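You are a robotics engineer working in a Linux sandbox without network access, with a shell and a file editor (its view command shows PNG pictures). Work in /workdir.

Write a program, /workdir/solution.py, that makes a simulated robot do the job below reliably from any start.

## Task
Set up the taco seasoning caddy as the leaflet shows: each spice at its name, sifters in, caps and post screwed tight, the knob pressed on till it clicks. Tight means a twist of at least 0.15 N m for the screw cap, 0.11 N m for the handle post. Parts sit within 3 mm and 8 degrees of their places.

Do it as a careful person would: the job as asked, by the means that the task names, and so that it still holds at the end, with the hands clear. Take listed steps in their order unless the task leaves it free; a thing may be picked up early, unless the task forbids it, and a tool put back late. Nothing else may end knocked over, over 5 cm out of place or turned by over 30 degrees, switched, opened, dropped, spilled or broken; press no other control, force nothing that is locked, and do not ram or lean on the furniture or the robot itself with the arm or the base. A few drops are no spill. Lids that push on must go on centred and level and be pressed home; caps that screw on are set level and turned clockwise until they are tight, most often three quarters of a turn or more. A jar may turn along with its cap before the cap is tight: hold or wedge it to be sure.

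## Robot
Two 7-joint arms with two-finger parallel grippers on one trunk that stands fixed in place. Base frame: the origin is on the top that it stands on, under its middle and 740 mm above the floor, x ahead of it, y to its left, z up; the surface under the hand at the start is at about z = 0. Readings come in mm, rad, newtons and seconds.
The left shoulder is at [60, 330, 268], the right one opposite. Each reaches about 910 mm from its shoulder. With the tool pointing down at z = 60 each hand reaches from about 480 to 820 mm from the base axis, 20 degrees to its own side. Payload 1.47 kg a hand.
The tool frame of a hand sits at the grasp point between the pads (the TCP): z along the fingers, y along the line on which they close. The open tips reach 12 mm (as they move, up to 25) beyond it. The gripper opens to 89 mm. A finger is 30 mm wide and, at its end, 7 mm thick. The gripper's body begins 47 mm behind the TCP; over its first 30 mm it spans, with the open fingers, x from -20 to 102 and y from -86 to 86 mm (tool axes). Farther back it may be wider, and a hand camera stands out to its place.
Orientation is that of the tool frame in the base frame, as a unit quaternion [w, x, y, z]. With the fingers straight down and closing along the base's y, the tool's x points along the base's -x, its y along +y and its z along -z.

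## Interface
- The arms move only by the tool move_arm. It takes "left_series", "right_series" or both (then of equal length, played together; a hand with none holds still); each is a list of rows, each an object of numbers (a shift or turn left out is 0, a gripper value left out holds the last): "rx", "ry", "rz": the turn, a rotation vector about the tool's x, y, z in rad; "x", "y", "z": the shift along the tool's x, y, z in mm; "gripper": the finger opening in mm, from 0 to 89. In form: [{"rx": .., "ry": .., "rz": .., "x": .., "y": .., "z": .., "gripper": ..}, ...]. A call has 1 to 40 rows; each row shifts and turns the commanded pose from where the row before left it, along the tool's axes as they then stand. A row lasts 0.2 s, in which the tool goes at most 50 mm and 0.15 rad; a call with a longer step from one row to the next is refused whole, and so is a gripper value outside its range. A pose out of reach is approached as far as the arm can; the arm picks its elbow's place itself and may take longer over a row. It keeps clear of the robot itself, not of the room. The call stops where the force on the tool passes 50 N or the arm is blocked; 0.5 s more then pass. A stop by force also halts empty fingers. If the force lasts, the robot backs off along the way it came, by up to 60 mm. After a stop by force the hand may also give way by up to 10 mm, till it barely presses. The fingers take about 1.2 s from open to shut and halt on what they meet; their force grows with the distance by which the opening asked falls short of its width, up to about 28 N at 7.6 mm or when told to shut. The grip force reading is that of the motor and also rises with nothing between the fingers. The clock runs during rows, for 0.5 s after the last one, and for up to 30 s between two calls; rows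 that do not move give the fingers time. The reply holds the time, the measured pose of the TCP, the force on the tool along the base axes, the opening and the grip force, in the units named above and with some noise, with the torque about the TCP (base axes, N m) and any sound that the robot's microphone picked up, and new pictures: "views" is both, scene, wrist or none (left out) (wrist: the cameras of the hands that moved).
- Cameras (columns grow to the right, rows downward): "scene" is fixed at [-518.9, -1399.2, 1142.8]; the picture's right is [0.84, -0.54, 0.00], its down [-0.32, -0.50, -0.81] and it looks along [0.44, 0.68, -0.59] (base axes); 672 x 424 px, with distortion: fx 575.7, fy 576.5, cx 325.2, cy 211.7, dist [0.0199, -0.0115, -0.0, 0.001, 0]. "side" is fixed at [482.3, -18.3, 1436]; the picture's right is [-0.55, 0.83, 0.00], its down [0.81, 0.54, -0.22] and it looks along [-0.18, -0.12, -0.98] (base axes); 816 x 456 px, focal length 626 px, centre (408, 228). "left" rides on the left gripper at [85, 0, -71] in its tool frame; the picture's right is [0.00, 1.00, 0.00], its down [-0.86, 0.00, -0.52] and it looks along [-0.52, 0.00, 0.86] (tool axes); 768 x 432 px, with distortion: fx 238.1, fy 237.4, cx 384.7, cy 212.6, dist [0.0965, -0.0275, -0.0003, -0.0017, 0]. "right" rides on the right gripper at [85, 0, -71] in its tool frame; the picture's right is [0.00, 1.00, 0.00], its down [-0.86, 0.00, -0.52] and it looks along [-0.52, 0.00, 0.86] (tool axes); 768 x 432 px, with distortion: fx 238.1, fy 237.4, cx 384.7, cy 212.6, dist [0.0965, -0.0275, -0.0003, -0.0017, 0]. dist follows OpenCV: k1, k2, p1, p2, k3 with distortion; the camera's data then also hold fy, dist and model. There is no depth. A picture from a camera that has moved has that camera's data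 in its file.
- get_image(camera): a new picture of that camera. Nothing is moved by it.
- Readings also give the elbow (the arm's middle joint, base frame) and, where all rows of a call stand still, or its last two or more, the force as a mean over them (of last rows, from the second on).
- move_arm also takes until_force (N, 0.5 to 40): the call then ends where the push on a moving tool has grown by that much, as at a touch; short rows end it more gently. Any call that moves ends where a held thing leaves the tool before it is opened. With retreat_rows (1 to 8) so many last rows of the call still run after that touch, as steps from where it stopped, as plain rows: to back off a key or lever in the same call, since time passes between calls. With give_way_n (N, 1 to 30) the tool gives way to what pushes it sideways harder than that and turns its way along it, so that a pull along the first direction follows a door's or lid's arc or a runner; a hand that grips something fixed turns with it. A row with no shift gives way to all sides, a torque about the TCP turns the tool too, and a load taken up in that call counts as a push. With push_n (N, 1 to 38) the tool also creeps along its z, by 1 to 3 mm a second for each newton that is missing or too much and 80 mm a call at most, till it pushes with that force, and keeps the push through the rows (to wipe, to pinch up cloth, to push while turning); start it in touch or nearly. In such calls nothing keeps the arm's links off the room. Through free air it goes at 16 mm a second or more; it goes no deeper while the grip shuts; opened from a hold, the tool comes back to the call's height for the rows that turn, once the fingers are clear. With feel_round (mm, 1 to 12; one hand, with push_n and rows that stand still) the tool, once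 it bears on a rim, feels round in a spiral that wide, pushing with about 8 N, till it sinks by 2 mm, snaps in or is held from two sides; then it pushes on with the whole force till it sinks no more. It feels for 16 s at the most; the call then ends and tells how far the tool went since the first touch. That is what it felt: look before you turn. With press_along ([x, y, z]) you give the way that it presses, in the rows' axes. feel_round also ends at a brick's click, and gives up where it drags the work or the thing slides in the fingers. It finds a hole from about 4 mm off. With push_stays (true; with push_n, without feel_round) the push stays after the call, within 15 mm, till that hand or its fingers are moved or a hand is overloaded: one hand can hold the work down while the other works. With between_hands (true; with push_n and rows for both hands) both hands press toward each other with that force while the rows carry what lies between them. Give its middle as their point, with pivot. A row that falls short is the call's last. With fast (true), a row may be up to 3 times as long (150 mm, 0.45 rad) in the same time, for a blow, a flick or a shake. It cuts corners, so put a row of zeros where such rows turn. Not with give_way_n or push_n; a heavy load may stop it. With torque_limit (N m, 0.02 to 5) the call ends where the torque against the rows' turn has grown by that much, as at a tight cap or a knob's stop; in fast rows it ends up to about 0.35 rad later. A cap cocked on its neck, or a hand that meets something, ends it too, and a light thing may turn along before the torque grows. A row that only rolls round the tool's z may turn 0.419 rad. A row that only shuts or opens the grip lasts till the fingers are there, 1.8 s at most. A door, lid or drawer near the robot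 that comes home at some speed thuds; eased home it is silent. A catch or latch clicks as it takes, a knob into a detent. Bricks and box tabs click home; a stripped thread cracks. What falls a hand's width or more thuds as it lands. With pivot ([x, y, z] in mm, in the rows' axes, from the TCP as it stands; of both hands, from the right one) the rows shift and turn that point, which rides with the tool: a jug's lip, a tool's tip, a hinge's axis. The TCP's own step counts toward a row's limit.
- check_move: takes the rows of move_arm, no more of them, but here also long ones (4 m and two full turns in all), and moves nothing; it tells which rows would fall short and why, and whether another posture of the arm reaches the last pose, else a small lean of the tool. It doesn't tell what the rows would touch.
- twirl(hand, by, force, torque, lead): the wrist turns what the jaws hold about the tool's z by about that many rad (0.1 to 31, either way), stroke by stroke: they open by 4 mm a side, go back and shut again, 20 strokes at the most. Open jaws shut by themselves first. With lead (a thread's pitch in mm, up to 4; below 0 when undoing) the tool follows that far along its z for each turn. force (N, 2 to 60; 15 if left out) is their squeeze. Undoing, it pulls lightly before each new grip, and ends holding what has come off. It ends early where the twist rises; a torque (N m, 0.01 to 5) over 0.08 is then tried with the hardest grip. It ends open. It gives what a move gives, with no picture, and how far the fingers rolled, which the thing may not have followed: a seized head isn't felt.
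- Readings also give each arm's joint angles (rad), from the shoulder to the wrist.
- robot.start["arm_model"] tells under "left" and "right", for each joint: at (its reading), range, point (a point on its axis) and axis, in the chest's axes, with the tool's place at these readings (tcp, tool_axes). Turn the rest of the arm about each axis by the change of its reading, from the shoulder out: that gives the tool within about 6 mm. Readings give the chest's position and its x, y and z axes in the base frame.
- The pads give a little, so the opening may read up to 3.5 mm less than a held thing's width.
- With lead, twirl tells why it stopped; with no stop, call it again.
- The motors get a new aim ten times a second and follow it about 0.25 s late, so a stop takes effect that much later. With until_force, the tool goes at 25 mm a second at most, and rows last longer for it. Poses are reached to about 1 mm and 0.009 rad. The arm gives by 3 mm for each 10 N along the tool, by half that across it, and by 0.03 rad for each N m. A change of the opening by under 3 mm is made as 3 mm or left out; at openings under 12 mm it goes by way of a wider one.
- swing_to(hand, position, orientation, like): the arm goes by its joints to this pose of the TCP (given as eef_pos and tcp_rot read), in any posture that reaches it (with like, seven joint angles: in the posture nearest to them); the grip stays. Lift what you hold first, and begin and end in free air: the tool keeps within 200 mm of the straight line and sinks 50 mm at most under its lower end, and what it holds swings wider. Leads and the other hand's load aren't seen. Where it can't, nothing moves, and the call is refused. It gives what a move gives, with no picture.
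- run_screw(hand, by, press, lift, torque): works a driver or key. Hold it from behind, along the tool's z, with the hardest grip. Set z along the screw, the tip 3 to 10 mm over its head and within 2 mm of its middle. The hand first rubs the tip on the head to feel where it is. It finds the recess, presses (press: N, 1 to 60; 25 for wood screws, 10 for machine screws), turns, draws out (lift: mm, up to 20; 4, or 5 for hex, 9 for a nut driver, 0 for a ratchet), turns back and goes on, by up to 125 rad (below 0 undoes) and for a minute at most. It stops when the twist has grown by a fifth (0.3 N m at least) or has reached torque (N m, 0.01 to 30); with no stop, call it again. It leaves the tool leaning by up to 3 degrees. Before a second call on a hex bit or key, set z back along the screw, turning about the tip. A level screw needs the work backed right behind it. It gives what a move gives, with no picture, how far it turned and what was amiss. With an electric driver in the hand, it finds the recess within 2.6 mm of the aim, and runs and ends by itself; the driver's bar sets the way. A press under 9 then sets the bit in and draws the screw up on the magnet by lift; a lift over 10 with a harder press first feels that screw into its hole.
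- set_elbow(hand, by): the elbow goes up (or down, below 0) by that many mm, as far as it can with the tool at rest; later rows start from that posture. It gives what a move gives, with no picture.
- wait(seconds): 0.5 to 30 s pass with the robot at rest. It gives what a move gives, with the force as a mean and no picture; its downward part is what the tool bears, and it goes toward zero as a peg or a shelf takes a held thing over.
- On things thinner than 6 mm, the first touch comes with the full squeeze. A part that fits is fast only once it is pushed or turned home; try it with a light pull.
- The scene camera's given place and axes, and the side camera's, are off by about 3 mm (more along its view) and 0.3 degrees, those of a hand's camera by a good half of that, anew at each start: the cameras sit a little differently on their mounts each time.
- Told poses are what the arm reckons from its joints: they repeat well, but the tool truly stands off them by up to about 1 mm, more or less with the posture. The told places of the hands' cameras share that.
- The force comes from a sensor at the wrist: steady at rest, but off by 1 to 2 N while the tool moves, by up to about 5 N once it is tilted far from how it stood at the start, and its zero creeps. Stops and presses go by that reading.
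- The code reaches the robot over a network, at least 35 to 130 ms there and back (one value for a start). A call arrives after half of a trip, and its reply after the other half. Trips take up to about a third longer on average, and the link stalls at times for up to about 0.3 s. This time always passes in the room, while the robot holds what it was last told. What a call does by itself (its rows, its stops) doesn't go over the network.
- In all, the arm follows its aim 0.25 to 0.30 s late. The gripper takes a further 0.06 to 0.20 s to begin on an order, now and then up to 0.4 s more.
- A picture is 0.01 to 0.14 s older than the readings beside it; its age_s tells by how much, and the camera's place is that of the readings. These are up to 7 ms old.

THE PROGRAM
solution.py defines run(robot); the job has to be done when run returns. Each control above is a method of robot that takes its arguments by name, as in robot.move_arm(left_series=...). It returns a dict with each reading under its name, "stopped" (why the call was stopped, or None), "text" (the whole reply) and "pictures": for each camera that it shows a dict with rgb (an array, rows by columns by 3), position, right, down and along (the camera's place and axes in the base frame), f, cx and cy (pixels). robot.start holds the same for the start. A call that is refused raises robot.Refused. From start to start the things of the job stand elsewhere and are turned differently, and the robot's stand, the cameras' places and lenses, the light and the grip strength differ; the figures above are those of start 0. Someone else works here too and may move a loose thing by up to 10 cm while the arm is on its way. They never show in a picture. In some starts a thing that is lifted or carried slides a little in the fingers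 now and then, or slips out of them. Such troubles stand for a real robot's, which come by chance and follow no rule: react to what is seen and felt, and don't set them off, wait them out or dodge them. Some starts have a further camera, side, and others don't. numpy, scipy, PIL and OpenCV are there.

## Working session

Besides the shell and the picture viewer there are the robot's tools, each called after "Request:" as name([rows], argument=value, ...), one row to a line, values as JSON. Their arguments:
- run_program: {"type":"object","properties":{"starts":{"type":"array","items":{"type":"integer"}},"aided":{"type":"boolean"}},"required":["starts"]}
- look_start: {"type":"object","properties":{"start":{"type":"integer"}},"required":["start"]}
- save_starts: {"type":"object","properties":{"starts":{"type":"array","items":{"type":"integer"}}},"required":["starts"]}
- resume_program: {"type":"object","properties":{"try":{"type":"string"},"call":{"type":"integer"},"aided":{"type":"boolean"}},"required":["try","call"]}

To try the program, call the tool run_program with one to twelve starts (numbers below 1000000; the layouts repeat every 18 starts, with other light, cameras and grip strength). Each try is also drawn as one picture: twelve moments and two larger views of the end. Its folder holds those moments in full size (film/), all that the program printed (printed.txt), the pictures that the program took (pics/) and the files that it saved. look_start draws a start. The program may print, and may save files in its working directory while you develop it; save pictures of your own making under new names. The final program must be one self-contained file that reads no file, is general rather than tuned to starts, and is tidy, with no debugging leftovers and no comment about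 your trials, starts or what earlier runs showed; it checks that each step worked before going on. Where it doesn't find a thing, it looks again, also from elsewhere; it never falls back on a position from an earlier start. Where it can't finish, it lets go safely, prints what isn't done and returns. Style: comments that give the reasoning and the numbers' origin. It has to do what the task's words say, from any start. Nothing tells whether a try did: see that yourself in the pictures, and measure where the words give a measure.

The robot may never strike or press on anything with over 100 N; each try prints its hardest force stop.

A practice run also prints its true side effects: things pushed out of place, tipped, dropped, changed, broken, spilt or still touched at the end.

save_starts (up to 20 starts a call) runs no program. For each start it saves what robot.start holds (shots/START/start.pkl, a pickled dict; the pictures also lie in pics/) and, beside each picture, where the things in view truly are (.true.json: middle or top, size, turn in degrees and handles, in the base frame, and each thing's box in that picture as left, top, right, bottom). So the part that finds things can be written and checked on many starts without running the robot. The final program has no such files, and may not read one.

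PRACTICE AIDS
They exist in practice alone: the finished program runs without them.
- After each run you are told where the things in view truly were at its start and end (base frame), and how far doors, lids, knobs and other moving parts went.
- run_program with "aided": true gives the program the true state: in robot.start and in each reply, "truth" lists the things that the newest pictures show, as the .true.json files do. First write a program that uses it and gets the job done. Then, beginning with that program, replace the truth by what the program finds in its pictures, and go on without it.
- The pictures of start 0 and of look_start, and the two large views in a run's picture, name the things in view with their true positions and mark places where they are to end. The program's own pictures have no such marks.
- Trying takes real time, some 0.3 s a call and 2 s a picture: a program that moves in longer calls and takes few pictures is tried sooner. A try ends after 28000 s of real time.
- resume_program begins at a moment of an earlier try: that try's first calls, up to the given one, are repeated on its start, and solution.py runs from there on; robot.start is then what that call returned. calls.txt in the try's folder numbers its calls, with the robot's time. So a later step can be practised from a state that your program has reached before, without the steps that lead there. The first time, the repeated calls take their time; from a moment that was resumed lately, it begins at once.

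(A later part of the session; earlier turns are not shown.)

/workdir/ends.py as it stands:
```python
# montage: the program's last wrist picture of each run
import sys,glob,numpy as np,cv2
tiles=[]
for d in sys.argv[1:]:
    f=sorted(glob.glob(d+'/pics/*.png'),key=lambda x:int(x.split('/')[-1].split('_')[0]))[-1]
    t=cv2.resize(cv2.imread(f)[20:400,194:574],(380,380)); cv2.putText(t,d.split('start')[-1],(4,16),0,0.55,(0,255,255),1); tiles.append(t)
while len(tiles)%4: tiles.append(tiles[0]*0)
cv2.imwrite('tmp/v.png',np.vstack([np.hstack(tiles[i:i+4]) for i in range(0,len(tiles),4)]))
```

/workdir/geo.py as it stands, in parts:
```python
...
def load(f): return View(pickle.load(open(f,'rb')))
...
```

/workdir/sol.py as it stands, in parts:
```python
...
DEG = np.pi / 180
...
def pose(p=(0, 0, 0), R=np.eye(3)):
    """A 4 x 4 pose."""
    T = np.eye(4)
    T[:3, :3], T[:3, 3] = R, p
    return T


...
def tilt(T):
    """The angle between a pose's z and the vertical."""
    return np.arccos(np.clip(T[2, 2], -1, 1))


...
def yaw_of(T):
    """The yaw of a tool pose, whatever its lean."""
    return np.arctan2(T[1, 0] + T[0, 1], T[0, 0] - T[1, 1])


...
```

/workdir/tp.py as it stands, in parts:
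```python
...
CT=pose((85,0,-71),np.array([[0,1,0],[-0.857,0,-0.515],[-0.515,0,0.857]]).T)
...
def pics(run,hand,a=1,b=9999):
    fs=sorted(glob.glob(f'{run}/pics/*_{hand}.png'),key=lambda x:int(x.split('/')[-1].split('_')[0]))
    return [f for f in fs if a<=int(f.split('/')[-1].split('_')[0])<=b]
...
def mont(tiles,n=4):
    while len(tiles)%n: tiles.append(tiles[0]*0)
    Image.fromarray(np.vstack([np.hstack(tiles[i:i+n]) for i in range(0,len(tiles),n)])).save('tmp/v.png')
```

Request:
run_program(starts=[346017,320132,452482,155370,457768,163520,712833])

```text
start 346017: the program ran to its end; ended at 1150 s after 591 calls; force stops 0; side effects: none; picture: runs/031_start346017/film.png
truly, at the start (base frame, mm): chilli shaker middle [459.0, 248.0, 48.0], turned -32.0 degrees; cumin shaker middle [182.0, 318.0, 21.0], turned 131.0 degrees; paprika shaker middle [171.0, 189.0, 41.0], turned -128.0 degrees; garlic shaker middle [296.0, 252.0, 48.0], turned 171.0 degrees; oregano shaker middle [383.0, 253.0, 48.0], turned -104.0 degrees; sifter insert middle [245.0, -348.0, 14.0], turned -129.0 degrees; sifter insert middle [252.0, -265.0, 14.0], turned -90.0 degrees; sifter insert middle [182.0, -149.0, 7.0], turned -176.0 degrees; sifter insert middle [262.0, -162.0, 14.0], turned -33.0 degrees; sifter insert middle [309.0, -303.0, 14.0], turned 93.0 degrees; screw cap middle [383.0, -190.0, 19.0], turned -90.0 degrees; screw cap middle [383.0, -265.0, 19.0], turned -90.0 degrees; screw cap middle [372.0, -419.0, 12.0], turned 71.0 degrees; screw cap middle [476.0, -172.0, 19.0], turned -72.0 degrees; screw cap middle [457.0, -327.0, 19.0], turned 118.0 degrees; handle post middle [448.0, 347.0, 76.0], turned -91.0 degrees
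truly, at the end (base frame, mm): chilli shaker middle [279.0, 0.0, 63.0], turned -1.0 degrees; cumin shaker middle [324.0, -63.0, 63.0], turned 72.0 degrees; paprika shaker middle [398.0, -39.0, 63.0], turned -127.0 degrees; garlic shaker middle [399.0, 39.0, 63.0], turned -144.0 degrees; oregano shaker middle [325.0, 63.0, 63.0], turned -73.0 degrees; sifter insert middle [399.0, 39.0, 103.0], turned -124.0 degrees; sifter insert middle [324.0, -62.0, 103.0], turned -101.0 degrees; sifter insert middle [325.0, 63.0, 103.0], turned -173.0 degrees; sifter insert middle [278.0, 0.0, 103.0], turned -35.0 degrees; sifter insert middle [399.0, -38.0, 103.0], turned 112.0 degrees; screw cap middle [398.0, -39.0, 102.0], turned 163.0 degrees; screw cap middle [279.0, 0.0, 102.0], turned 174.0 degrees; screw cap middle [399.0, 39.0, 102.0], turned 7.0 degrees; screw cap middle [325.0, 63.0, 102.0], turned -138.0 degrees; screw cap middle [324.0, -63.0, 102.0], turned 16.0 degrees; handle post middle [345.0, 0.0, 91.0], turned 70.0 degrees
the CUMIN was set down for a better grasp; looking again
the CUMIN is not where it was seen; looking again
the CUMIN was set down for a better grasp; looking again
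The caddy is set up.

start 320132: the program ran to its end; ended at 1001 s after 494 calls; force stops 0; side effects: none; picture: runs/031_start320132/film.png
truly, at the start (base frame, mm): chilli shaker middle [459.0, 175.0, 48.0], turned -152.0 degrees; cumin shaker middle [320.0, 340.0, 48.0], turned -145.0 degrees; paprika shaker middle [223.0, 239.0, 48.0], turned 111.0 degrees; garlic shaker middle [169.0, 162.0, 41.0], turned -114.0 degrees; oregano shaker middle [471.0, 249.0, 48.0], turned 104.0 degrees; sifter insert middle [224.0, -164.0, 14.0], turned -172.0 degrees; sifter insert middle [173.0, -144.0, 7.0], turned -176.0 degrees; sifter insert middle [290.0, -319.0, 14.0], turned 64.0 degrees; sifter insert middle [223.0, -227.0, 14.0], turned -27.0 degrees; sifter insert middle [301.0, -156.0, 14.0], turned -46.0 degrees; screw cap middle [383.0, -190.0, 19.0], turned -90.0 degrees; screw cap middle [383.0, -265.0, 19.0], turned -90.0 degrees; screw cap middle [337.0, -419.0, 12.0], turned 93.0 degrees; screw cap middle [492.0, -196.0, 17.0], turned 105.0 degrees; screw cap middle [448.0, -265.0, 19.0], turned -90.0 degrees; handle post middle [440.0, 340.0, 76.0], turned -90.0 degrees
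truly, at the end (base frame, mm): chilli shaker middle [277.0, 1.0, 63.0], turned 179.0 degrees; cumin shaker middle [323.0, -61.0, 63.0], turned -110.0 degrees; paprika shaker middle [396.0, -36.0, 63.0], turned 143.0 degrees; garlic shaker middle [396.0, 41.0, 63.0], turned -146.0 degrees; oregano shaker middle [322.0, 64.0, 63.0], turned 106.0 degrees; sifter insert middle [323.0, -61.0, 103.0], turned -180.0 degrees; sifter insert middle [323.0, 65.0, 103.0], turned -175.0 degrees; sifter insert middle [397.0, -36.0, 103.0], turned 58.0 degrees; sifter insert middle [397.0, 41.0, 103.0], turned -22.0 degrees; sifter insert middle [278.0, 1.0, 103.0], turned -46.0 degrees; screw cap middle [277.0, 1.0, 102.0], turned 173.0 degrees; screw cap middle [323.0, -61.0, 102.0], turned 168.0 degrees; screw cap middle [396.0, 41.0, 102.0], turned -7.0 degrees; screw cap middle [322.0, 64.0, 102.0], turned 6.0 degrees; screw cap middle [396.0, -36.0, 102.0], turned 168.0 degrees; handle post middle [343.0, 2.0, 91.0], turned 43.0 degrees
The caddy is set up.

start 452482: the program ran to its end; ended at 1093 s after 560 calls; force stops 0; side effects: none; picture: runs/031_start452482/film.png
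truly, at the start (base frame, mm): chilli shaker middle [393.0, 328.0, 48.0], turned -105.0 degrees; cumin shaker middle [313.0, 326.0, 48.0], turned -16.0 degrees; paprika shaker middle [171.0, 187.0, 41.0], turned -88.0 degrees; garlic shaker middle [286.0, 254.0, 48.0], turned -156.0 degrees; oregano shaker middle [462.0, 173.0, 48.0], turned -51.0 degrees; sifter insert middle [174.0, -221.0, 7.0], turned 153.0 degrees; sifter insert middle [246.0, -288.0, 14.0], turned -173.0 degrees; sifter insert middle [313.0, -318.0, 14.0], turned -119.0 degrees; sifter insert middle [279.0, -218.0, 14.0], turned -179.0 degrees; sifter insert middle [317.0, -265.0, 14.0], turned -90.0 degrees; screw cap middle [383.0, -190.0, 19.0], turned -90.0 degrees; screw cap middle [383.0, -265.0, 19.0], turned -90.0 degrees; screw cap middle [383.0, -340.0, 19.0], turned -90.0 degrees; screw cap middle [479.0, -191.0, 19.0], turned 165.0 degrees; screw cap middle [492.0, -272.0, 17.0], turned -166.0 degrees; handle post middle [468.0, 330.0, 76.0], turned -94.0 degrees
truly, at the end (base frame, mm): chilli shaker middle [279.0, 0.0, 63.0], turned -91.0 degrees; cumin shaker middle [325.0, -63.0, 63.0], turned -110.0 degrees; paprika shaker middle [399.0, -38.0, 63.0], turned -126.0 degrees; garlic shaker middle [399.0, 39.0, 63.0], turned -145.0 degrees; oregano shaker middle [325.0, 63.0, 63.0], turned 106.0 degrees; sifter insert middle [325.0, -63.0, 103.0], turned -180.0 degrees; sifter insert middle [399.0, -38.0, 103.0], turned -80.0 degrees; sifter insert middle [399.0, 39.0, 103.0], turned -173.0 degrees; sifter insert middle [280.0, 1.0, 103.0], turned -90.0 degrees; screw cap middle [399.0, -38.0, 102.0], turned 164.0 degrees; screw cap middle [279.0, 0.0, 102.0], turned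 172.0 degrees; screw cap middle [325.0, -63.0, 102.0], turned 168.0 degrees; screw cap middle [399.0, 39.0, 102.0], turned 75.0 degrees; screw cap middle [325.0, 63.0, 102.0], turned 92.0 degrees; handle post middle [345.0, 0.0, 91.0], turned 9.0 degrees; handle knob middle [345.0, 0.0, 159.0], turned 127.0 degrees
the OREGANO slipped in the fingers; looking again
the OREGANO was set down for a better grasp; looking again
The caddy is set up.

start 155370: the program ran to its end; ended at 1073 s after 523 calls; force stops 0; side effects: none; picture: runs/031_start155370/film.png
truly, at the start (base frame, mm): chilli shaker middle [494.0, 205.0, 46.0], turned 45.0 degrees; cumin shaker middle [189.0, 279.0, 41.0], turned 136.0 degrees; paprika shaker middle [190.0, 167.0, 41.0], turned 90.0 degrees; garlic shaker middle [315.0, 216.0, 48.0], turned 70.0 degrees; oregano shaker middle [465.0, 122.0, 48.0], turned 113.0 degrees; sifter insert middle [256.0, -391.0, 14.0], turned 49.0 degrees; sifter insert middle [174.0, -248.0, 7.0], turned 87.0 degrees; sifter insert middle [270.0, -312.0, 14.0], turned 3.0 degrees; sifter insert middle [313.0, -247.0, 14.0], turned 90.0 degrees; sifter insert middle [317.0, -315.0, 14.0], turned -90.0 degrees; screw cap middle [383.0, -240.0, 19.0], turned -90.0 degrees; screw cap middle [383.0, -315.0, 19.0], turned -90.0 degrees; screw cap middle [370.0, -417.0, 19.0], turned -162.0 degrees; screw cap middle [448.0, -240.0, 19.0], turned -90.0 degrees; screw cap middle [469.0, -320.0, 19.0], turned -86.0 degrees; handle post middle [440.0, 290.0, 76.0], turned -90.0 degrees
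truly, at the end (base frame, mm): chilli shaker middle [279.0, -50.0, 63.0], turned -1.0 degrees; cumin shaker middle [325.0, -113.0, 63.0], turned -110.0 degrees; paprika shaker middle [398.0, -89.0, 63.0], turned 51.0 degrees; garlic shaker middle [398.0, -11.0, 63.0], turned 33.0 degrees; oregano shaker middle [325.0, 13.0, 63.0], turned 107.0 degrees; sifter insert middle [325.0, 14.0, 103.0], turned 52.0 degrees; sifter insert middle [279.0, -49.0, 103.0], turned 86.0 degrees; sifter insert middle [399.0, -11.0, 103.0], turned 6.0 degrees; sifter insert middle [324.0, -113.0, 104.0], turned 90.0 degrees; sifter insert middle [399.0, -88.0, 103.0], turned -98.0 degrees; screw cap middle [398.0, -89.0, 102.0], turned 158.0 degrees; screw cap middle [279.0, -50.0, 102.0], turned 167.0 degrees; screw cap middle [398.0, -11.0, 102.0], turned 99.0 degrees; screw cap middle [325.0, -113.0, 102.0], turned 177.0 degrees; screw cap middle [325.0, 13.0, 102.0], turned 179.0 degrees; handle post middle [345.0, -50.0, 91.0], turned 28.0 degrees
there is no way to grasp the sifter; looking again
The caddy is set up.

start 457768: the program ran to its end; ended at 955 s after 491 calls; force stops 0; side effects: none; picture: runs/031_start457768/film.png
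truly, at the start (base frame, mm): chilli shaker middle [439.0, 295.0, 48.0], turned -57.0 degrees; cumin shaker middle [175.0, 426.0, 41.0], turned -47.0 degrees; paprika shaker middle [282.0, 370.0, 48.0], turned -72.0 degrees; garlic shaker middle [206.0, 308.0, 45.0], turned -76.0 degrees; oregano shaker middle [407.0, 378.0, 48.0], turned -129.0 degrees; sifter insert middle [240.0, -55.0, 14.0], turned 17.0 degrees; sifter insert middle [248.0, -132.0, 14.0], turned 98.0 degrees; sifter insert middle [303.0, -221.0, 14.0], turned 13.0 degrees; sifter insert middle [245.0, -234.0, 14.0], turned 29.0 degrees; sifter insert middle [317.0, -165.0, 14.0], turned -90.0 degrees; screw cap middle [383.0, -90.0, 19.0], turned -90.0 degrees; screw cap middle [383.0, -165.0, 19.0], turned -90.0 degrees; screw cap middle [373.0, -293.0, 16.0], turned -36.0 degrees; screw cap middle [448.0, -90.0, 19.0], turned -90.0 degrees; screw cap middle [461.0, -159.0, 19.0], turned -118.0 degrees; handle post middle [441.0, 456.0, 76.0], turned -89.0 degrees
truly, at the end (base frame, mm): chilli shaker middle [279.0, 100.0, 63.0], turned -92.0 degrees; cumin shaker middle [325.0, 38.0, 63.0], turned -109.0 degrees; paprika shaker middle [398.0, 61.0, 63.0], turned -36.0 degrees; garlic shaker middle [398.0, 139.0, 63.0], turned -54.0 degrees; oregano shaker middle [325.0, 163.0, 63.0], turned -164.0 degrees; sifter insert middle [325.0, 164.0, 103.0], turned 16.0 degrees; sifter insert middle [325.0, 38.0, 103.0], turned 93.0 degrees; sifter insert middle [280.0, 101.0, 103.0], turned 11.0 degrees; sifter insert middle [398.0, 139.0, 103.0], turned 40.0 degrees; sifter insert middle [398.0, 62.0, 103.0], turned -81.0 degrees; screw cap middle [279.0, 100.0, 102.0], turned 169.0 degrees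; screw cap middle [398.0, 61.0, 102.0], turned 166.0 degrees; screw cap middle [325.0, 163.0, 102.0], turned -78.0 degrees; screw cap middle [325.0, 38.0, 102.0], turned 165.0 degrees; screw cap middle [398.0, 139.0, 102.0], turned 147.0 degrees; handle post middle [345.0, 100.0, 91.0], turned -49.0 degrees
The caddy is set up.

start 163520: the program ran to its end; ended at 1205 s after 622 calls; force stops 0; side effects: none; picture: runs/031_start163520/film.png
truly, at the start (base frame, mm): chilli shaker middle [531.0, 188.0, 21.0], turned 3.0 degrees; cumin shaker middle [325.0, 248.0, 48.0], turned -166.0 degrees; paprika shaker middle [302.0, 127.0, 48.0], turned 70.0 degrees; garlic shaker middle [170.0, 193.0, 41.0], turned -176.0 degrees; oregano shaker middle [452.0, 108.0, 48.0], turned 64.0 degrees; sifter insert middle [263.0, -272.0, 14.0], turned -81.0 degrees; sifter insert middle [246.0, -390.0, 14.0], turned 177.0 degrees; sifter insert middle [252.0, -440.0, 14.0], turned -90.0 degrees; sifter insert middle [306.0, -435.0, 14.0], turned -82.0 degrees; sifter insert middle [182.0, -344.0, 7.0], turned -7.0 degrees; screw cap middle [383.0, -290.0, 19.0], turned -90.0 degrees; screw cap middle [396.0, -369.0, 19.0], turned 86.0 degrees; screw cap middle [311.0, -517.0, 12.0], turned 53.0 degrees; screw cap middle [448.0, -290.0, 19.0], turned -90.0 degrees; screw cap middle [464.0, -358.0, 19.0], turned -157.0 degrees; handle post middle [440.0, 240.0, 76.0], turned -90.0 degrees
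truly, at the end (base frame, mm): chilli shaker middle [279.0, -100.0, 63.0], turned 179.0 degrees; cumin shaker middle [325.0, -162.0, 63.0], turned 162.0 degrees; paprika shaker middle [399.0, -139.0, 63.0], turned 52.0 degrees; garlic shaker middle [398.0, -61.0, 63.0], turned -145.0 degrees; oregano shaker middle [325.0, -37.0, 63.0], turned 107.0 degrees; sifter insert middle [279.0, -99.0, 103.0], turned -84.0 degrees; sifter insert middle [399.0, -61.0, 103.0], turned -178.0 degrees; sifter insert middle [326.0, -162.0, 103.0], turned -62.0 degrees; sifter insert middle [399.0, -138.0, 103.0], turned -96.0 degrees; sifter insert middle [325.0, -38.0, 103.0], turned -15.0 degrees; screw cap middle [398.0, -61.0, 102.0], turned 172.0 degrees; screw cap middle [279.0, -100.0, 102.0], turned -19.0 degrees; screw cap middle [325.0, -37.0, 102.0], turned -2.0 degrees; screw cap middle [399.0, -139.0, 102.0], turned 160.0 degrees; screw cap middle [325.0, -162.0, 102.0], turned 100.0 degrees; handle post middle [345.0, -100.0, 91.0], turned 27.0 degrees
the CHILLI was set down for a better grasp; looking again
the CHILLI was set down for a better grasp; looking again
The caddy is set up.

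start 712833: the program ran to its end; ended at 1058 s after 569 calls; force stops 0; side effects: none; picture: runs/031_start712833/film.png
truly, at the start (base frame, mm): chilli shaker middle [416.0, 487.0, 48.0], turned 52.0 degrees; cumin shaker middle [270.0, 540.0, 48.0], turned -92.0 degrees; paprika shaker middle [328.0, 475.0, 48.0], turned 43.0 degrees; garlic shaker middle [164.0, 488.0, 41.0], turned -33.0 degrees; oregano shaker middle [457.0, 392.0, 48.0], turned -146.0 degrees; sifter insert middle [252.0, 38.0, 14.0], turned 107.0 degrees; sifter insert middle [172.0, -36.0, 7.0], turned -61.0 degrees; sifter insert middle [284.0, -128.0, 14.0], turned -30.0 degrees; sifter insert middle [313.0, 46.0, 14.0], turned 95.0 degrees; sifter insert middle [317.0, -65.0, 14.0], turned -90.0 degrees; screw cap middle [383.0, 10.0, 19.0], turned -90.0 degrees; screw cap middle [383.0, -65.0, 19.0], turned -90.0 degrees; screw cap middle [352.0, -162.0, 19.0], turned -179.0 degrees; screw cap middle [463.0, 12.0, 19.0], turned 109.0 degrees; screw cap middle [448.0, -65.0, 19.0], turned -90.0 degrees; handle post middle [440.0, 543.0, 76.0], turned -89.0 degrees
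truly, at the end (base frame, mm): chilli shaker middle [280.0, 200.0, 63.0], turned 90.0 degrees; cumin shaker middle [325.0, 137.0, 63.0], turned 161.0 degrees; paprika shaker middle [399.0, 161.0, 63.0], turned 53.0 degrees; garlic shaker middle [399.0, 239.0, 63.0], turned -55.0 degrees; oregano shaker middle [324.0, 263.0, 63.0], turned -164.0 degrees; sifter insert middle [399.0, 238.0, 103.0], turned 114.0 degrees; sifter insert middle [324.0, 263.0, 103.0], turned -152.0 degrees; sifter insert middle [280.0, 200.0, 103.0], turned -32.0 degrees; sifter insert middle [325.0, 138.0, 103.0], turned 91.0 degrees; sifter insert middle [399.0, 161.0, 103.0], turned -98.0 degrees; screw cap middle [324.0, 263.0, 102.0], turned 168.0 degrees; screw cap middle [280.0, 200.0, 102.0], turned -176.0 degrees; screw cap middle [325.0, 137.0, 102.0], turned 105.0 degrees; screw cap middle [399.0, 239.0, 102.0], turned 15.0 degrees; screw cap middle [399.0, 161.0, 102.0], turned 165.0 degrees; handle post middle [345.0, 200.0, 91.0], turned -4.0 degrees
the CUMIN is not where it was seen; looking again
The caddy is set up.
```

```bash
cd /workdir && cmp solution.py tmp/final_031.py && python3 ends.py runs/031_start* && cp tmp/v.png tmp/ends031.png; ls runs/031_start452482/pics | wc -l; grep -n twirl runs/031_start452482/calls.txt | head -3
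```

```text
364
379:379 615.5 s twirl
408:408 696.2 s twirl
437:437 769.9 s twirl
```

View /workdir/tmp/ends031.png

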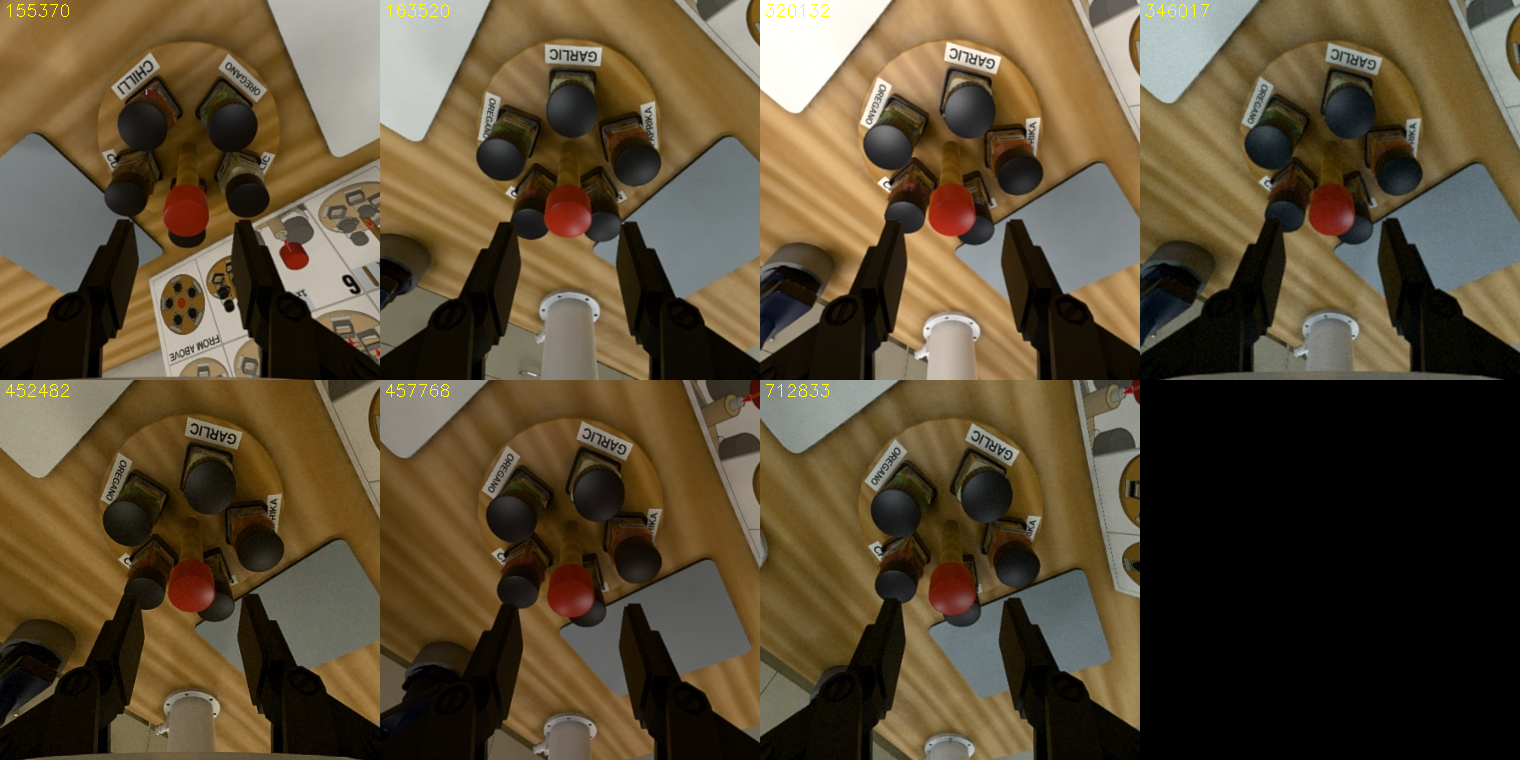

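```bash
cd /workdir && python3 - <<'EOF'
from tp import *
fs=pics('runs/031_start452482','right',345,378); print([f.split('/')[-1] for f in fs])
ims=[np.array(Image.open(f).convert('RGB'))[20:400,194:574] for f in fs][:8]
mont(ims)
EOF
```

```text
['347_right.png', '350_right.png', '352_right.png', '357_right.png', '359_right.png', '368_right.png', '370_right.png', '373_right.png', '376_right.png', '378_right.png']
```

View /workdir/tmp/v.png

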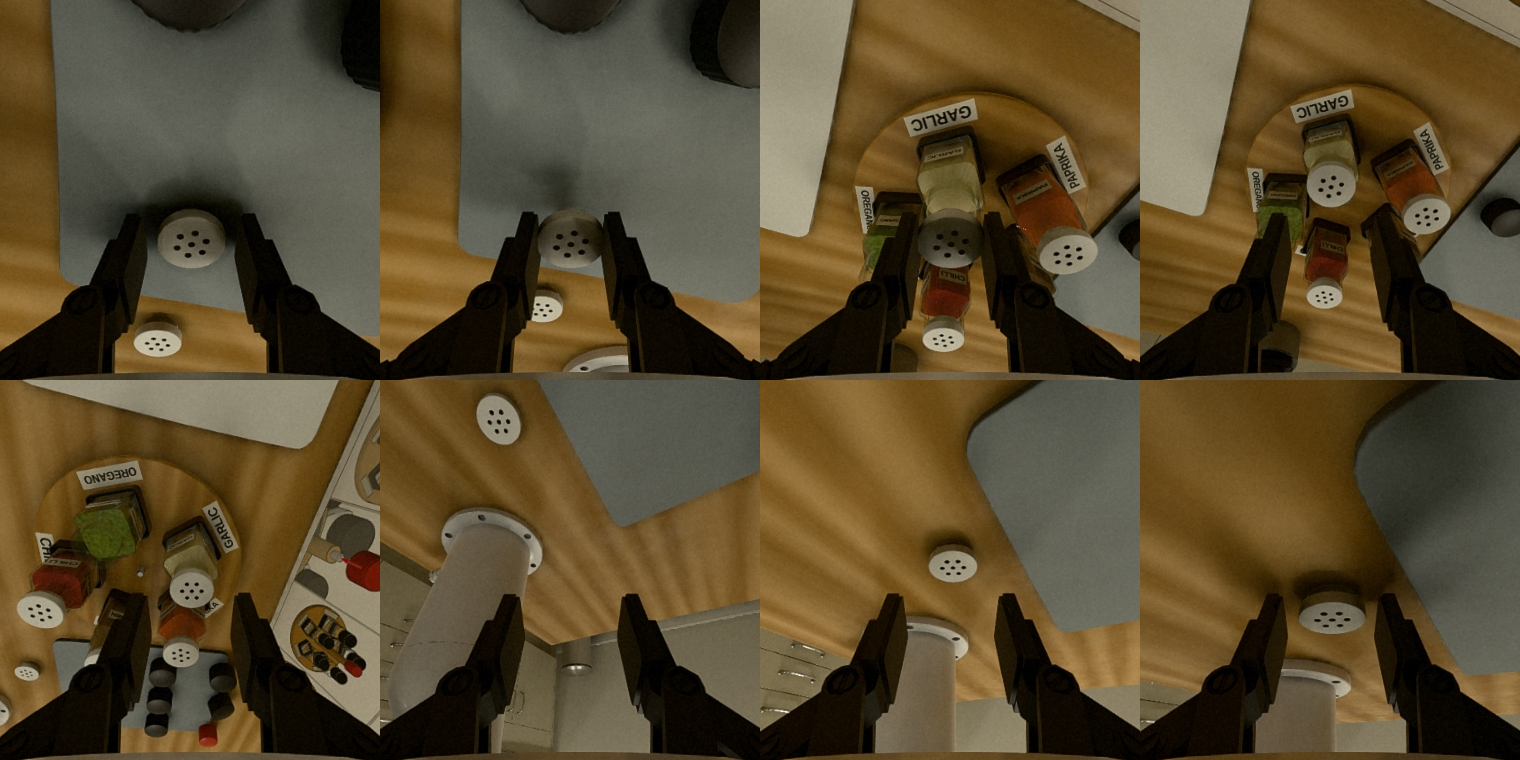

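```bash
cd /workdir && python3 - <<'EOF'
from tp import *
fs=pics('runs/031_start452482','right',378,420); print([f.split('/')[-1] for f in fs])
ims=[np.array(Image.open(f).convert('RGB'))[20:400,194:574] for f in fs][:4]
mont(ims)
EOF
```

```text
['378_right.png', '384_right.png', '386_right.png', '394_right.png', '396_right.png', '399_right.png', '402_right.png', '405_right.png', '410_right.png', '412_right.png']
```

View /workdir/tmp/v.png

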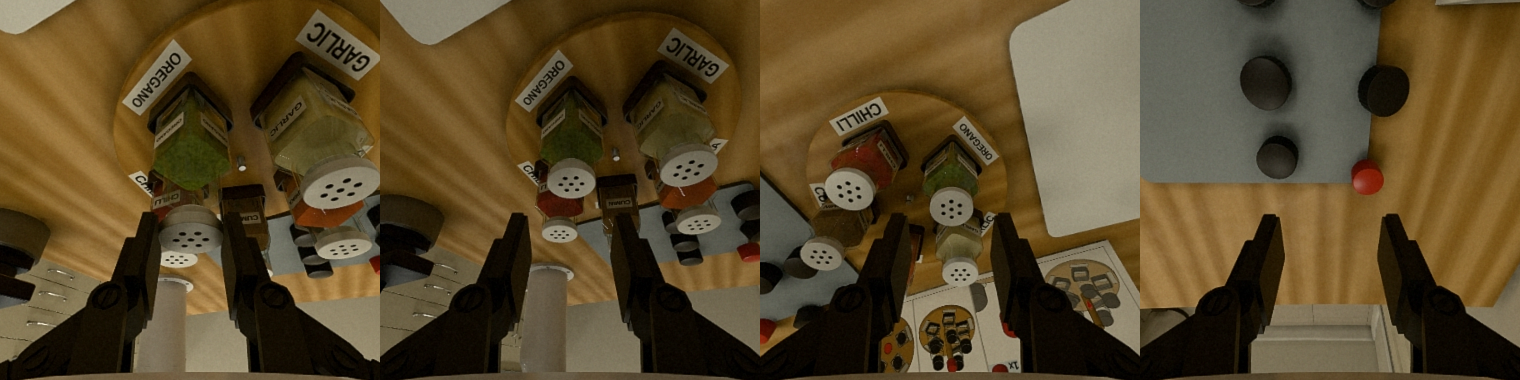

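Request:
run_program(starts=[816882,818053,525079,801635,121779,843444,591502])

```text
start 816882: the program ran to its end; ended at 861 s after 479 calls; force stops 0; side effects: none; picture: runs/032_start816882/film.png
truly, at the start (base frame, mm): chilli shaker middle [364.0, 345.0, 48.0], turned -85.0 degrees; cumin shaker middle [178.0, 339.0, 41.0], turned -46.0 degrees; paprika shaker middle [282.0, 235.0, 48.0], turned 19.0 degrees; garlic shaker middle [166.0, 219.0, 41.0], turned 124.0 degrees; oregano shaker middle [450.0, 272.0, 48.0], turned 87.0 degrees; sifter insert middle [299.0, -203.0, 14.0], turned 50.0 degrees; sifter insert middle [175.0, -147.0, 7.0], turned 120.0 degrees; sifter insert middle [242.0, -289.0, 14.0], turned -4.0 degrees; sifter insert middle [300.0, -353.0, 14.0], turned 89.0 degrees; sifter insert middle [174.0, -228.0, 7.0], turned -26.0 degrees; screw cap middle [383.0, -190.0, 19.0], turned -90.0 degrees; screw cap middle [383.0, -265.0, 19.0], turned -90.0 degrees; screw cap middle [408.0, -397.0, 15.0], turned 24.0 degrees; screw cap middle [448.0, -190.0, 19.0], turned -90.0 degrees; screw cap middle [474.0, -297.0, 19.0], turned -44.0 degrees; handle post middle [458.0, 345.0, 76.0], turned -93.0 degrees
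truly, at the end (base frame, mm): chilli shaker middle [279.0, 0.0, 63.0], turned 180.0 degrees; cumin shaker middle [146.0, 381.0, 21.0], turned 132.0 degrees; paprika shaker middle [398.0, -38.0, 63.0], turned -36.0 degrees; garlic shaker middle [399.0, 38.0, 63.0], turned 126.0 degrees; oregano shaker middle [325.0, 63.0, 63.0], turned 108.0 degrees; sifter insert middle [299.0, -203.0, 14.0], turned 50.0 degrees; sifter insert middle [175.0, -147.0, 7.0], turned 120.0 degrees; sifter insert middle [242.0, -289.0, 14.0], turned -4.0 degrees; sifter insert middle [300.0, -353.0, 14.0], turned 89.0 degrees; sifter insert middle [174.0, -228.0, 7.0], turned -26.0 degrees; screw cap middle [383.0, -190.0, 19.0], turned -90.0 degrees; screw cap middle [383.0, -265.0, 19.0], turned -90.0 degrees; screw cap middle [408.0, -397.0, 15.0], turned 24.0 degrees; screw cap middle [448.0, -190.0, 19.0], turned -90.0 degrees; screw cap middle [474.0, -297.0, 19.0], turned -44.0 degrees; handle post middle [458.0, 345.0, 76.0], turned -93.0 degrees
the CUMIN has slid in the fingers; looking again
the CUMIN slipped in the fingers; looking again
the CUMIN slipped in the fingers; looking again
the GARLIC is not where it was seen; looking again
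the fingers shut to 0 mm, which is not the width of the CUMIN; looking again
there is no way to grasp the CUMIN; looking again
no shaker is to be found or grasped; looking again
no shaker is to be found or grasped; looking again
Stopped: no shaker is to be found or grasped
Not done: sifter of CHILLI, cap of CHILLI, sifter of PAPRIKA, cap of PAPRIKA, CUMIN, sifter of CUMIN, cap of CUMIN, sifter of GARLIC, cap of GARLIC, sifter of OREGANO, cap of OREGANO, post, knob

start 818053: the program ran to its end; ended at 981 s after 493 calls; force stops 0; side effects: none; picture: runs/032_start818053/film.png
truly, at the start (base frame, mm): chilli shaker middle [324.0, 392.0, 48.0], turned 112.0 degrees; cumin shaker middle [139.0, 411.0, 41.0], turned -173.0 degrees; paprika shaker middle [233.0, 353.0, 48.0], turned 13.0 degrees; garlic shaker middle [152.0, 237.0, 45.0], turned -102.0 degrees; oregano shaker middle [418.0, 309.0, 48.0], turned 39.0 degrees; sifter insert middle [191.0, -121.0, 14.0], turned -46.0 degrees; sifter insert middle [126.0, -154.0, 7.0], turned -118.0 degrees; sifter insert middle [202.0, -290.0, 14.0], turned -90.0 degrees; sifter insert middle [267.0, -140.0, 14.0], turned -90.0 degrees; sifter insert middle [263.0, -244.0, 14.0], turned -94.0 degrees; screw cap middle [333.0, -140.0, 19.0], turned -90.0 degrees; screw cap middle [333.0, -215.0, 19.0], turned -90.0 degrees; screw cap middle [313.0, -366.0, 12.0], turned 80.0 degrees; screw cap middle [398.0, -140.0, 19.0], turned -90.0 degrees; screw cap middle [398.0, -215.0, 19.0], turned -90.0 degrees; handle post middle [390.0, 390.0, 76.0], turned -90.0 degrees
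truly, at the end (base frame, mm): chilli shaker middle [229.0, 50.0, 63.0], turned -3.0 degrees; cumin shaker middle [275.0, -13.0, 63.0], turned 71.0 degrees; paprika shaker middle [348.0, 12.0, 63.0], turned 54.0 degrees; garlic shaker middle [349.0, 88.0, 63.0], turned -56.0 degrees; oregano shaker middle [275.0, 113.0, 63.0], turned 16.0 degrees; sifter insert middle [348.0, 88.0, 103.0], turned -40.0 degrees; sifter insert middle [275.0, 113.0, 103.0], turned -117.0 degrees; sifter insert middle [275.0, -13.0, 103.0], turned -96.0 degrees; sifter insert middle [349.0, 12.0, 103.0], turned -97.0 degrees; sifter insert middle [229.0, 49.0, 103.0], turned -97.0 degrees; screw cap middle [275.0, -13.0, 102.0], turned -177.0 degrees; screw cap middle [349.0, 88.0, 102.0], turned 175.0 degrees; screw cap middle [275.0, 113.0, 102.0], turned -18.0 degrees; screw cap middle [229.0, 50.0, 102.0], turned 169.0 degrees; screw cap middle [348.0, 12.0, 102.0], turned 168.0 degrees; handle post middle [295.0, 50.0, 91.0], turned -98.0 degrees
The caddy is set up.

start 525079: the program ran to its end; ended at 1003 s after 498 calls; force stops 0; side effects: none; picture: runs/032_start525079/film.png
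truly, at the start (base frame, mm): chilli shaker middle [385.0, 330.0, 48.0], turned -1.0 degrees; cumin shaker middle [170.0, 336.0, 41.0], turned 104.0 degrees; paprika shaker middle [307.0, 157.0, 48.0], turned -170.0 degrees; garlic shaker middle [193.0, 184.0, 44.0], turned 26.0 degrees; oregano shaker middle [454.0, 268.0, 48.0], turned -153.0 degrees; sifter insert middle [228.0, -186.0, 14.0], turned -177.0 degrees; sifter insert middle [173.0, -168.0, 7.0], turned -23.0 degrees; sifter insert middle [287.0, -325.0, 14.0], turned -115.0 degrees; sifter insert middle [317.0, -190.0, 14.0], turned -90.0 degrees; sifter insert middle [294.0, -258.0, 14.0], turned 33.0 degrees; screw cap middle [383.0, -190.0, 19.0], turned -90.0 degrees; screw cap middle [383.0, -265.0, 19.0], turned -90.0 degrees; screw cap middle [383.0, -340.0, 19.0], turned -90.0 degrees; screw cap middle [481.0, -179.0, 19.0], turned 9.0 degrees; screw cap middle [448.0, -265.0, 19.0], turned -90.0 degrees; handle post middle [440.0, 340.0, 76.0], turned -90.0 degrees
truly, at the end (base frame, mm): chilli shaker middle [279.0, 0.0, 63.0], turned -1.0 degrees; cumin shaker middle [325.0, -63.0, 63.0], turned -19.0 degrees; paprika shaker middle [398.0, -39.0, 63.0], turned 142.0 degrees; garlic shaker middle [399.0, 39.0, 63.0], turned 34.0 degrees; oregano shaker middle [324.0, 62.0, 63.0], turned -163.0 degrees; sifter insert middle [399.0, 39.0, 103.0], turned -173.0 degrees; sifter insert middle [325.0, 63.0, 103.0], turned -22.0 degrees; sifter insert middle [325.0, -62.0, 103.0], turned -120.0 degrees; sifter insert middle [279.0, 0.0, 103.0], turned -96.0 degrees; sifter insert middle [399.0, -38.0, 103.0], turned 23.0 degrees; screw cap middle [279.0, 0.0, 102.0], turned -160.0 degrees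; screw cap middle [399.0, 39.0, 102.0], turned 170.0 degrees; screw cap middle [398.0, -39.0, 102.0], turned 160.0 degrees; screw cap middle [324.0, 62.0, 102.0], turned -90.0 degrees; screw cap middle [325.0, -63.0, 102.0], turned 169.0 degrees; handle post middle [345.0, 0.0, 91.0], turned -77.0 degrees
The caddy is set up.

start 801635: the program ran to its end; ended at 1018 s after 523 calls; force stops 0; side effects: none; picture: runs/032_start801635/film.png
truly, at the start (base frame, mm): chilli shaker middle [385.0, 253.0, 48.0], turned 149.0 degrees; cumin shaker middle [270.0, 240.0, 48.0], turned -93.0 degrees; paprika shaker middle [195.0, 114.0, 44.0], turned 35.0 degrees; garlic shaker middle [170.0, 192.0, 41.0], turned -111.0 degrees; oregano shaker middle [468.0, 151.0, 48.0], turned -89.0 degrees; sifter insert middle [252.0, -290.0, 14.0], turned -90.0 degrees; sifter insert middle [217.0, -344.0, 14.0], turned 55.0 degrees; sifter insert middle [248.0, -421.0, 14.0], turned 134.0 degrees; sifter insert middle [317.0, -290.0, 14.0], turned -90.0 degrees; sifter insert middle [179.0, -239.0, 7.0], turned 85.0 degrees; screw cap middle [383.0, -290.0, 19.0], turned -90.0 degrees; screw cap middle [383.0, -365.0, 19.0], turned -90.0 degrees; screw cap middle [416.0, -489.0, 17.0], turned 72.0 degrees; screw cap middle [448.0, -290.0, 19.0], turned -90.0 degrees; screw cap middle [448.0, -365.0, 19.0], turned -90.0 degrees; handle post middle [440.0, 240.0, 76.0], turned -90.0 degrees
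truly, at the end (base frame, mm): chilli shaker middle [279.0, -99.0, 63.0], turned 179.0 degrees; cumin shaker middle [324.0, -162.0, 63.0], turned -109.0 degrees; paprika shaker middle [398.0, -138.0, 63.0], turned 52.0 degrees; garlic shaker middle [398.0, -61.0, 63.0], turned -145.0 degrees; oregano shaker middle [324.0, -37.0, 63.0], turned -73.0 degrees; sifter insert middle [398.0, -138.0, 103.0], turned -98.0 degrees; sifter insert middle [399.0, -60.0, 103.0], turned 60.0 degrees; sifter insert middle [279.0, -99.0, 103.0], turned -92.0 degrees; sifter insert middle [325.0, -36.0, 103.0], turned 87.0 degrees; screw cap middle [398.0, -61.0, 102.0], turned 172.0 degrees; screw cap middle [398.0, -138.0, 102.0], turned 160.0 degrees; screw cap middle [324.0, -162.0, 102.0], turned 40.0 degrees; screw cap middle [279.0, -99.0, 102.0], turned 167.0 degrees; screw cap middle [324.0, -37.0, 102.0], turned 176.0 degrees; handle post middle [345.0, -99.0, 91.0], turned 25.0 degrees; handle knob middle [345.0, -99.0, 159.0], turned -179.0 degrees
the cap is not where it was seen; looking again
The caddy is set up.

start 121779: the program ran to its end; ended at 1085 s after 521 calls; force stops 0; side effects: none; picture: runs/032_start121779/film.png
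truly, at the start (base frame, mm): chilli shaker middle [436.0, 244.0, 48.0], turned -117.0 degrees; cumin shaker middle [320.0, 347.0, 48.0], turned 63.0 degrees; paprika shaker middle [235.0, 281.0, 48.0], turned -180.0 degrees; garlic shaker middle [250.0, 182.0, 48.0], turned -132.0 degrees; oregano shaker middle [357.0, 242.0, 48.0], turned -144.0 degrees; sifter insert middle [251.0, -168.0, 14.0], turned -124.0 degrees; sifter insert middle [218.0, -245.0, 14.0], turned -137.0 degrees; sifter insert middle [248.0, -309.0, 14.0], turned -133.0 degrees; sifter insert middle [317.0, -190.0, 14.0], turned -90.0 degrees; sifter insert middle [317.0, -265.0, 14.0], turned -90.0 degrees; screw cap middle [383.0, -190.0, 19.0], turned -90.0 degrees; screw cap middle [383.0, -265.0, 19.0], turned -90.0 degrees; screw cap middle [325.0, -360.0, 19.0], turned -119.0 degrees; screw cap middle [475.0, -180.0, 19.0], turned 158.0 degrees; screw cap middle [467.0, -295.0, 19.0], turned 44.0 degrees; handle post middle [436.0, 351.0, 76.0], turned -90.0 degrees
truly, at the end (base frame, mm): chilli shaker middle [279.0, 0.0, 63.0], turned -91.0 degrees; cumin shaker middle [325.0, -63.0, 63.0], turned 71.0 degrees; paprika shaker middle [398.0, -38.0, 63.0], turned 144.0 degrees; garlic shaker middle [398.0, 39.0, 63.0], turned -145.0 degrees; oregano shaker middle [325.0, 63.0, 63.0], turned -164.0 degrees; sifter insert middle [325.0, -63.0, 103.0], turned -128.0 degrees; sifter insert middle [325.0, 63.0, 103.0], turned -136.0 degrees; sifter insert middle [399.0, 39.0, 103.0], turned -128.0 degrees; sifter insert middle [279.0, 1.0, 103.0], turned -84.0 degrees; sifter insert middle [399.0, -38.0, 103.0], turned -96.0 degrees; screw cap middle [279.0, 0.0, 102.0], turned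 171.0 degrees; screw cap middle [398.0, -38.0, 102.0], turned 168.0 degrees; screw cap middle [398.0, 39.0, 102.0], turned 147.0 degrees; screw cap middle [325.0, 63.0, 102.0], turned 72.0 degrees; screw cap middle [325.0, -63.0, 102.0], turned -56.0 degrees; handle post middle [345.0, 0.0, 91.0], turned 72.0 degrees
the knob slipped in the fingers; looking again
The caddy is set up.

start 843444: the program ran to its end; ended at 1288 s after 677 calls; force stops 0; side effects: none; picture: runs/032_start843444/film.png
truly, at the start (base frame, mm): chilli shaker middle [532.0, 62.0, 21.0], turned 170.0 degrees; cumin shaker middle [270.0, 140.0, 48.0], turned -93.0 degrees; paprika shaker middle [161.0, 12.0, 41.0], turned -120.0 degrees; garlic shaker middle [164.0, 117.0, 41.0], turned 19.0 degrees; oregano shaker middle [478.0, -7.0, 48.0], turned -153.0 degrees; sifter insert middle [173.0, -367.0, 7.0], turned 26.0 degrees; sifter insert middle [175.0, -441.0, 7.0], turned 113.0 degrees; sifter insert middle [283.0, -555.0, 14.0], turned 20.0 degrees; sifter insert middle [310.0, -351.0, 14.0], turned 84.0 degrees; sifter insert middle [317.0, -465.0, 14.0], turned -90.0 degrees; screw cap middle [383.0, -390.0, 19.0], turned -90.0 degrees; screw cap middle [420.0, -470.0, 19.0], turned 120.0 degrees; screw cap middle [355.0, -590.0, 16.0], turned 57.0 degrees; screw cap middle [448.0, -390.0, 19.0], turned -90.0 degrees; screw cap middle [492.0, -460.0, 17.0], turned -176.0 degrees; handle post middle [440.0, 140.0, 76.0], turned -90.0 degrees
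truly, at the end (base frame, mm): chilli shaker middle [278.0, -199.0, 63.0], turned -2.0 degrees; cumin shaker middle [324.0, -261.0, 63.0], turned -110.0 degrees; paprika shaker middle [398.0, -237.0, 63.0], turned -126.0 degrees; garlic shaker middle [398.0, -160.0, 63.0], turned 34.0 degrees; oregano shaker middle [324.0, -136.0, 63.0], turned -163.0 degrees; sifter insert middle [325.0, -262.0, 103.0], turned 20.0 degrees; sifter insert middle [398.0, -159.0, 103.0], turned 117.0 degrees; sifter insert middle [325.0, -136.0, 103.0], turned -142.0 degrees; sifter insert middle [279.0, -199.0, 103.0], turned 81.0 degrees; sifter insert middle [398.0, -237.0, 103.0], turned -81.0 degrees; screw cap middle [278.0, -199.0, 102.0], turned 167.0 degrees; screw cap middle [324.0, -261.0, 102.0], turned 14.0 degrees; screw cap middle [324.0, -136.0, 102.0], turned -11.0 degrees; screw cap middle [398.0, -237.0, 102.0], turned 169.0 degrees; screw cap middle [398.0, -160.0, 102.0], turned 82.0 degrees; handle post middle [345.0, -198.0, 91.0], turned 25.0 degrees
the CUMIN is not where it was seen; looking again
the OREGANO has slid in the fingers; looking again
the OREGANO slipped in the fingers; looking again
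the CHILLI was set down for a better grasp; looking again
the CHILLI was set down for a better grasp; looking again
the sifter was set down for a better grasp; looking again
The caddy is set up.

start 591502: the program ran to its end; ended at 996 s after 497 calls; force stops 1, the hardest at 50 N; side effects: none; picture: runs/032_start591502/film.png
truly, at the start (base frame, mm): chilli shaker middle [411.0, 298.0, 48.0], turned 167.0 degrees; cumin shaker middle [172.0, 440.0, 41.0], turned -99.0 degrees; paprika shaker middle [263.0, 260.0, 48.0], turned -31.0 degrees; garlic shaker middle [169.0, 264.0, 41.0], turned -66.0 degrees; oregano shaker middle [349.0, 410.0, 48.0], turned 82.0 degrees; sifter insert middle [175.0, -142.0, 7.0], turned 78.0 degrees; sifter insert middle [180.0, -55.0, 7.0], turned -10.0 degrees; sifter insert middle [316.0, -229.0, 14.0], turned -96.0 degrees; sifter insert middle [250.0, -136.0, 14.0], turned -12.0 degrees; sifter insert middle [323.0, -76.0, 14.0], turned 149.0 degrees; screw cap middle [383.0, -90.0, 19.0], turned -90.0 degrees; screw cap middle [383.0, -165.0, 19.0], turned -90.0 degrees; screw cap middle [372.0, -293.0, 16.0], turned 85.0 degrees; screw cap middle [472.0, -77.0, 19.0], turned 75.0 degrees; screw cap middle [471.0, -178.0, 19.0], turned -87.0 degrees; handle post middle [440.0, 440.0, 76.0], turned -90.0 degrees
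truly, at the end (base frame, mm): chilli shaker middle [279.0, 100.0, 63.0], turned 88.0 degrees; cumin shaker middle [325.0, 38.0, 63.0], turned 161.0 degrees; paprika shaker middle [398.0, 62.0, 63.0], turned -37.0 degrees; garlic shaker middle [398.0, 139.0, 63.0], turned 36.0 degrees; oregano shaker middle [325.0, 163.0, 63.0], turned 16.0 degrees; sifter insert middle [399.0, 139.0, 103.0], turned 83.0 degrees; sifter insert middle [325.0, 164.0, 103.0], turned -9.0 degrees; sifter insert middle [398.0, 62.0, 103.0], turned -105.0 degrees; sifter insert middle [325.0, 38.0, 103.0], turned -16.0 degrees; sifter insert middle [279.0, 101.0, 103.0], turned 147.0 degrees; screw cap middle [398.0, 62.0, 102.0], turned 164.0 degrees; screw cap middle [279.0, 100.0, 102.0], turned 170.0 degrees; screw cap middle [325.0, 163.0, 102.0], turned 51.0 degrees; screw cap middle [398.0, 139.0, 102.0], turned -17.0 degrees; screw cap middle [325.0, 38.0, 102.0], turned 169.0 degrees; handle post middle [345.0, 100.0, 91.0], turned 55.0 degrees
The caddy is set up.
```

```bash
cd /workdir; python3 ends.py runs/032_start* && cp tmp/v.png tmp/ends032.png; python3 - <<'EOF'
from tp import *
fs=pics('runs/032_start816882','left',60,330); print([int(f.split('/')[-1].split('_')[0]) for f in fs])
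for f in fs:
    p=json.load(open(f[:-3]+'json')); R=Rotation.from_matrix(np.array([p['right'],p['down'],p['along']]).T).as_matrix(); T=pose(p['position'],R)@np.linalg.inv(CT)
    if T[2,3]<165: print(f.split('/')[-1][:3],T[:3,3].round(),'slant',round(180-tilt(T)/DEG),'yaw',round(yaw_of(T)/DEG))
EOF
```

```text
[61, 64, 70, 75, 78, 80, 84, 87, 90, 95, 101, 104, 106, 109, 113, 122, 127, 129, 132, 134, 136, 138, 140, 142, 145, 148, 150, 153, 155, 157, 160, 162, 164, 166, 168, 170, 172, 175, 177, 180, 183, 185, 191, 196, 198, 200, 204, 207, 210, 216, 221, 223, 225, 227, 229, 232, 234, 236, 238, 240, 242, 244, 273, 275, 278, 282, 287, 289, 292, 294, 296, 298, 300, 302, 304, 307, 309, 312, 317, 319, 321, 323, 325, 327, 329]
061 [366. 350.  93.] slant 15 yaw 96
064 [284.   0. 112.] slant 15 yaw 0
070 [302.   1. 150.] slant 15 yaw 0
080 [283. 236. 136.] slant 0 yaw 20
084 [283. 235.  69.] slant 0 yaw 19
087 [283. 235.  93.] slant 0 yaw 19
090 [400. -39. 112.] slant 0 yaw -36
095 [399. -39. 153.] slant 0 yaw -36
106 [208. 305. 116.] slant 34 yaw -46
109 [187. 331.  63.] slant 35 yaw -46
113 [187. 331.  88.] slant 35 yaw -47
150 [180. 195. 124.] slant 20 yaw -56
177 [451. 273. 136.] slant 0 yaw -93
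180 [450. 272.  68.] slant 0 yaw -92
183 [450. 273.  94.] slant 0 yaw -92
185 [326.  62. 113.] slant 0 yaw -72
191 [326.  63. 152.] slant 0 yaw -72
200 [133. 165. 121.] slant 24 yaw -50
204 [116. 188.  60.] slant 20 yaw -50
207 [116. 188.  85.] slant 20 yaw -51
210 [402.  36. 112.] slant 20 yaw -54
216 [415.  16. 147.] slant 20 yaw -54
275 [190. 355.  93.] slant 47 yaw -43
278 [181. 369.  68.] slant 41 yaw -40
282 [181. 369. 128.] slant 41 yaw -40
309 [181. 346.  93.] slant 46 yaw -47
312 [180. 346. 153.] slant 46 yaw -47
```

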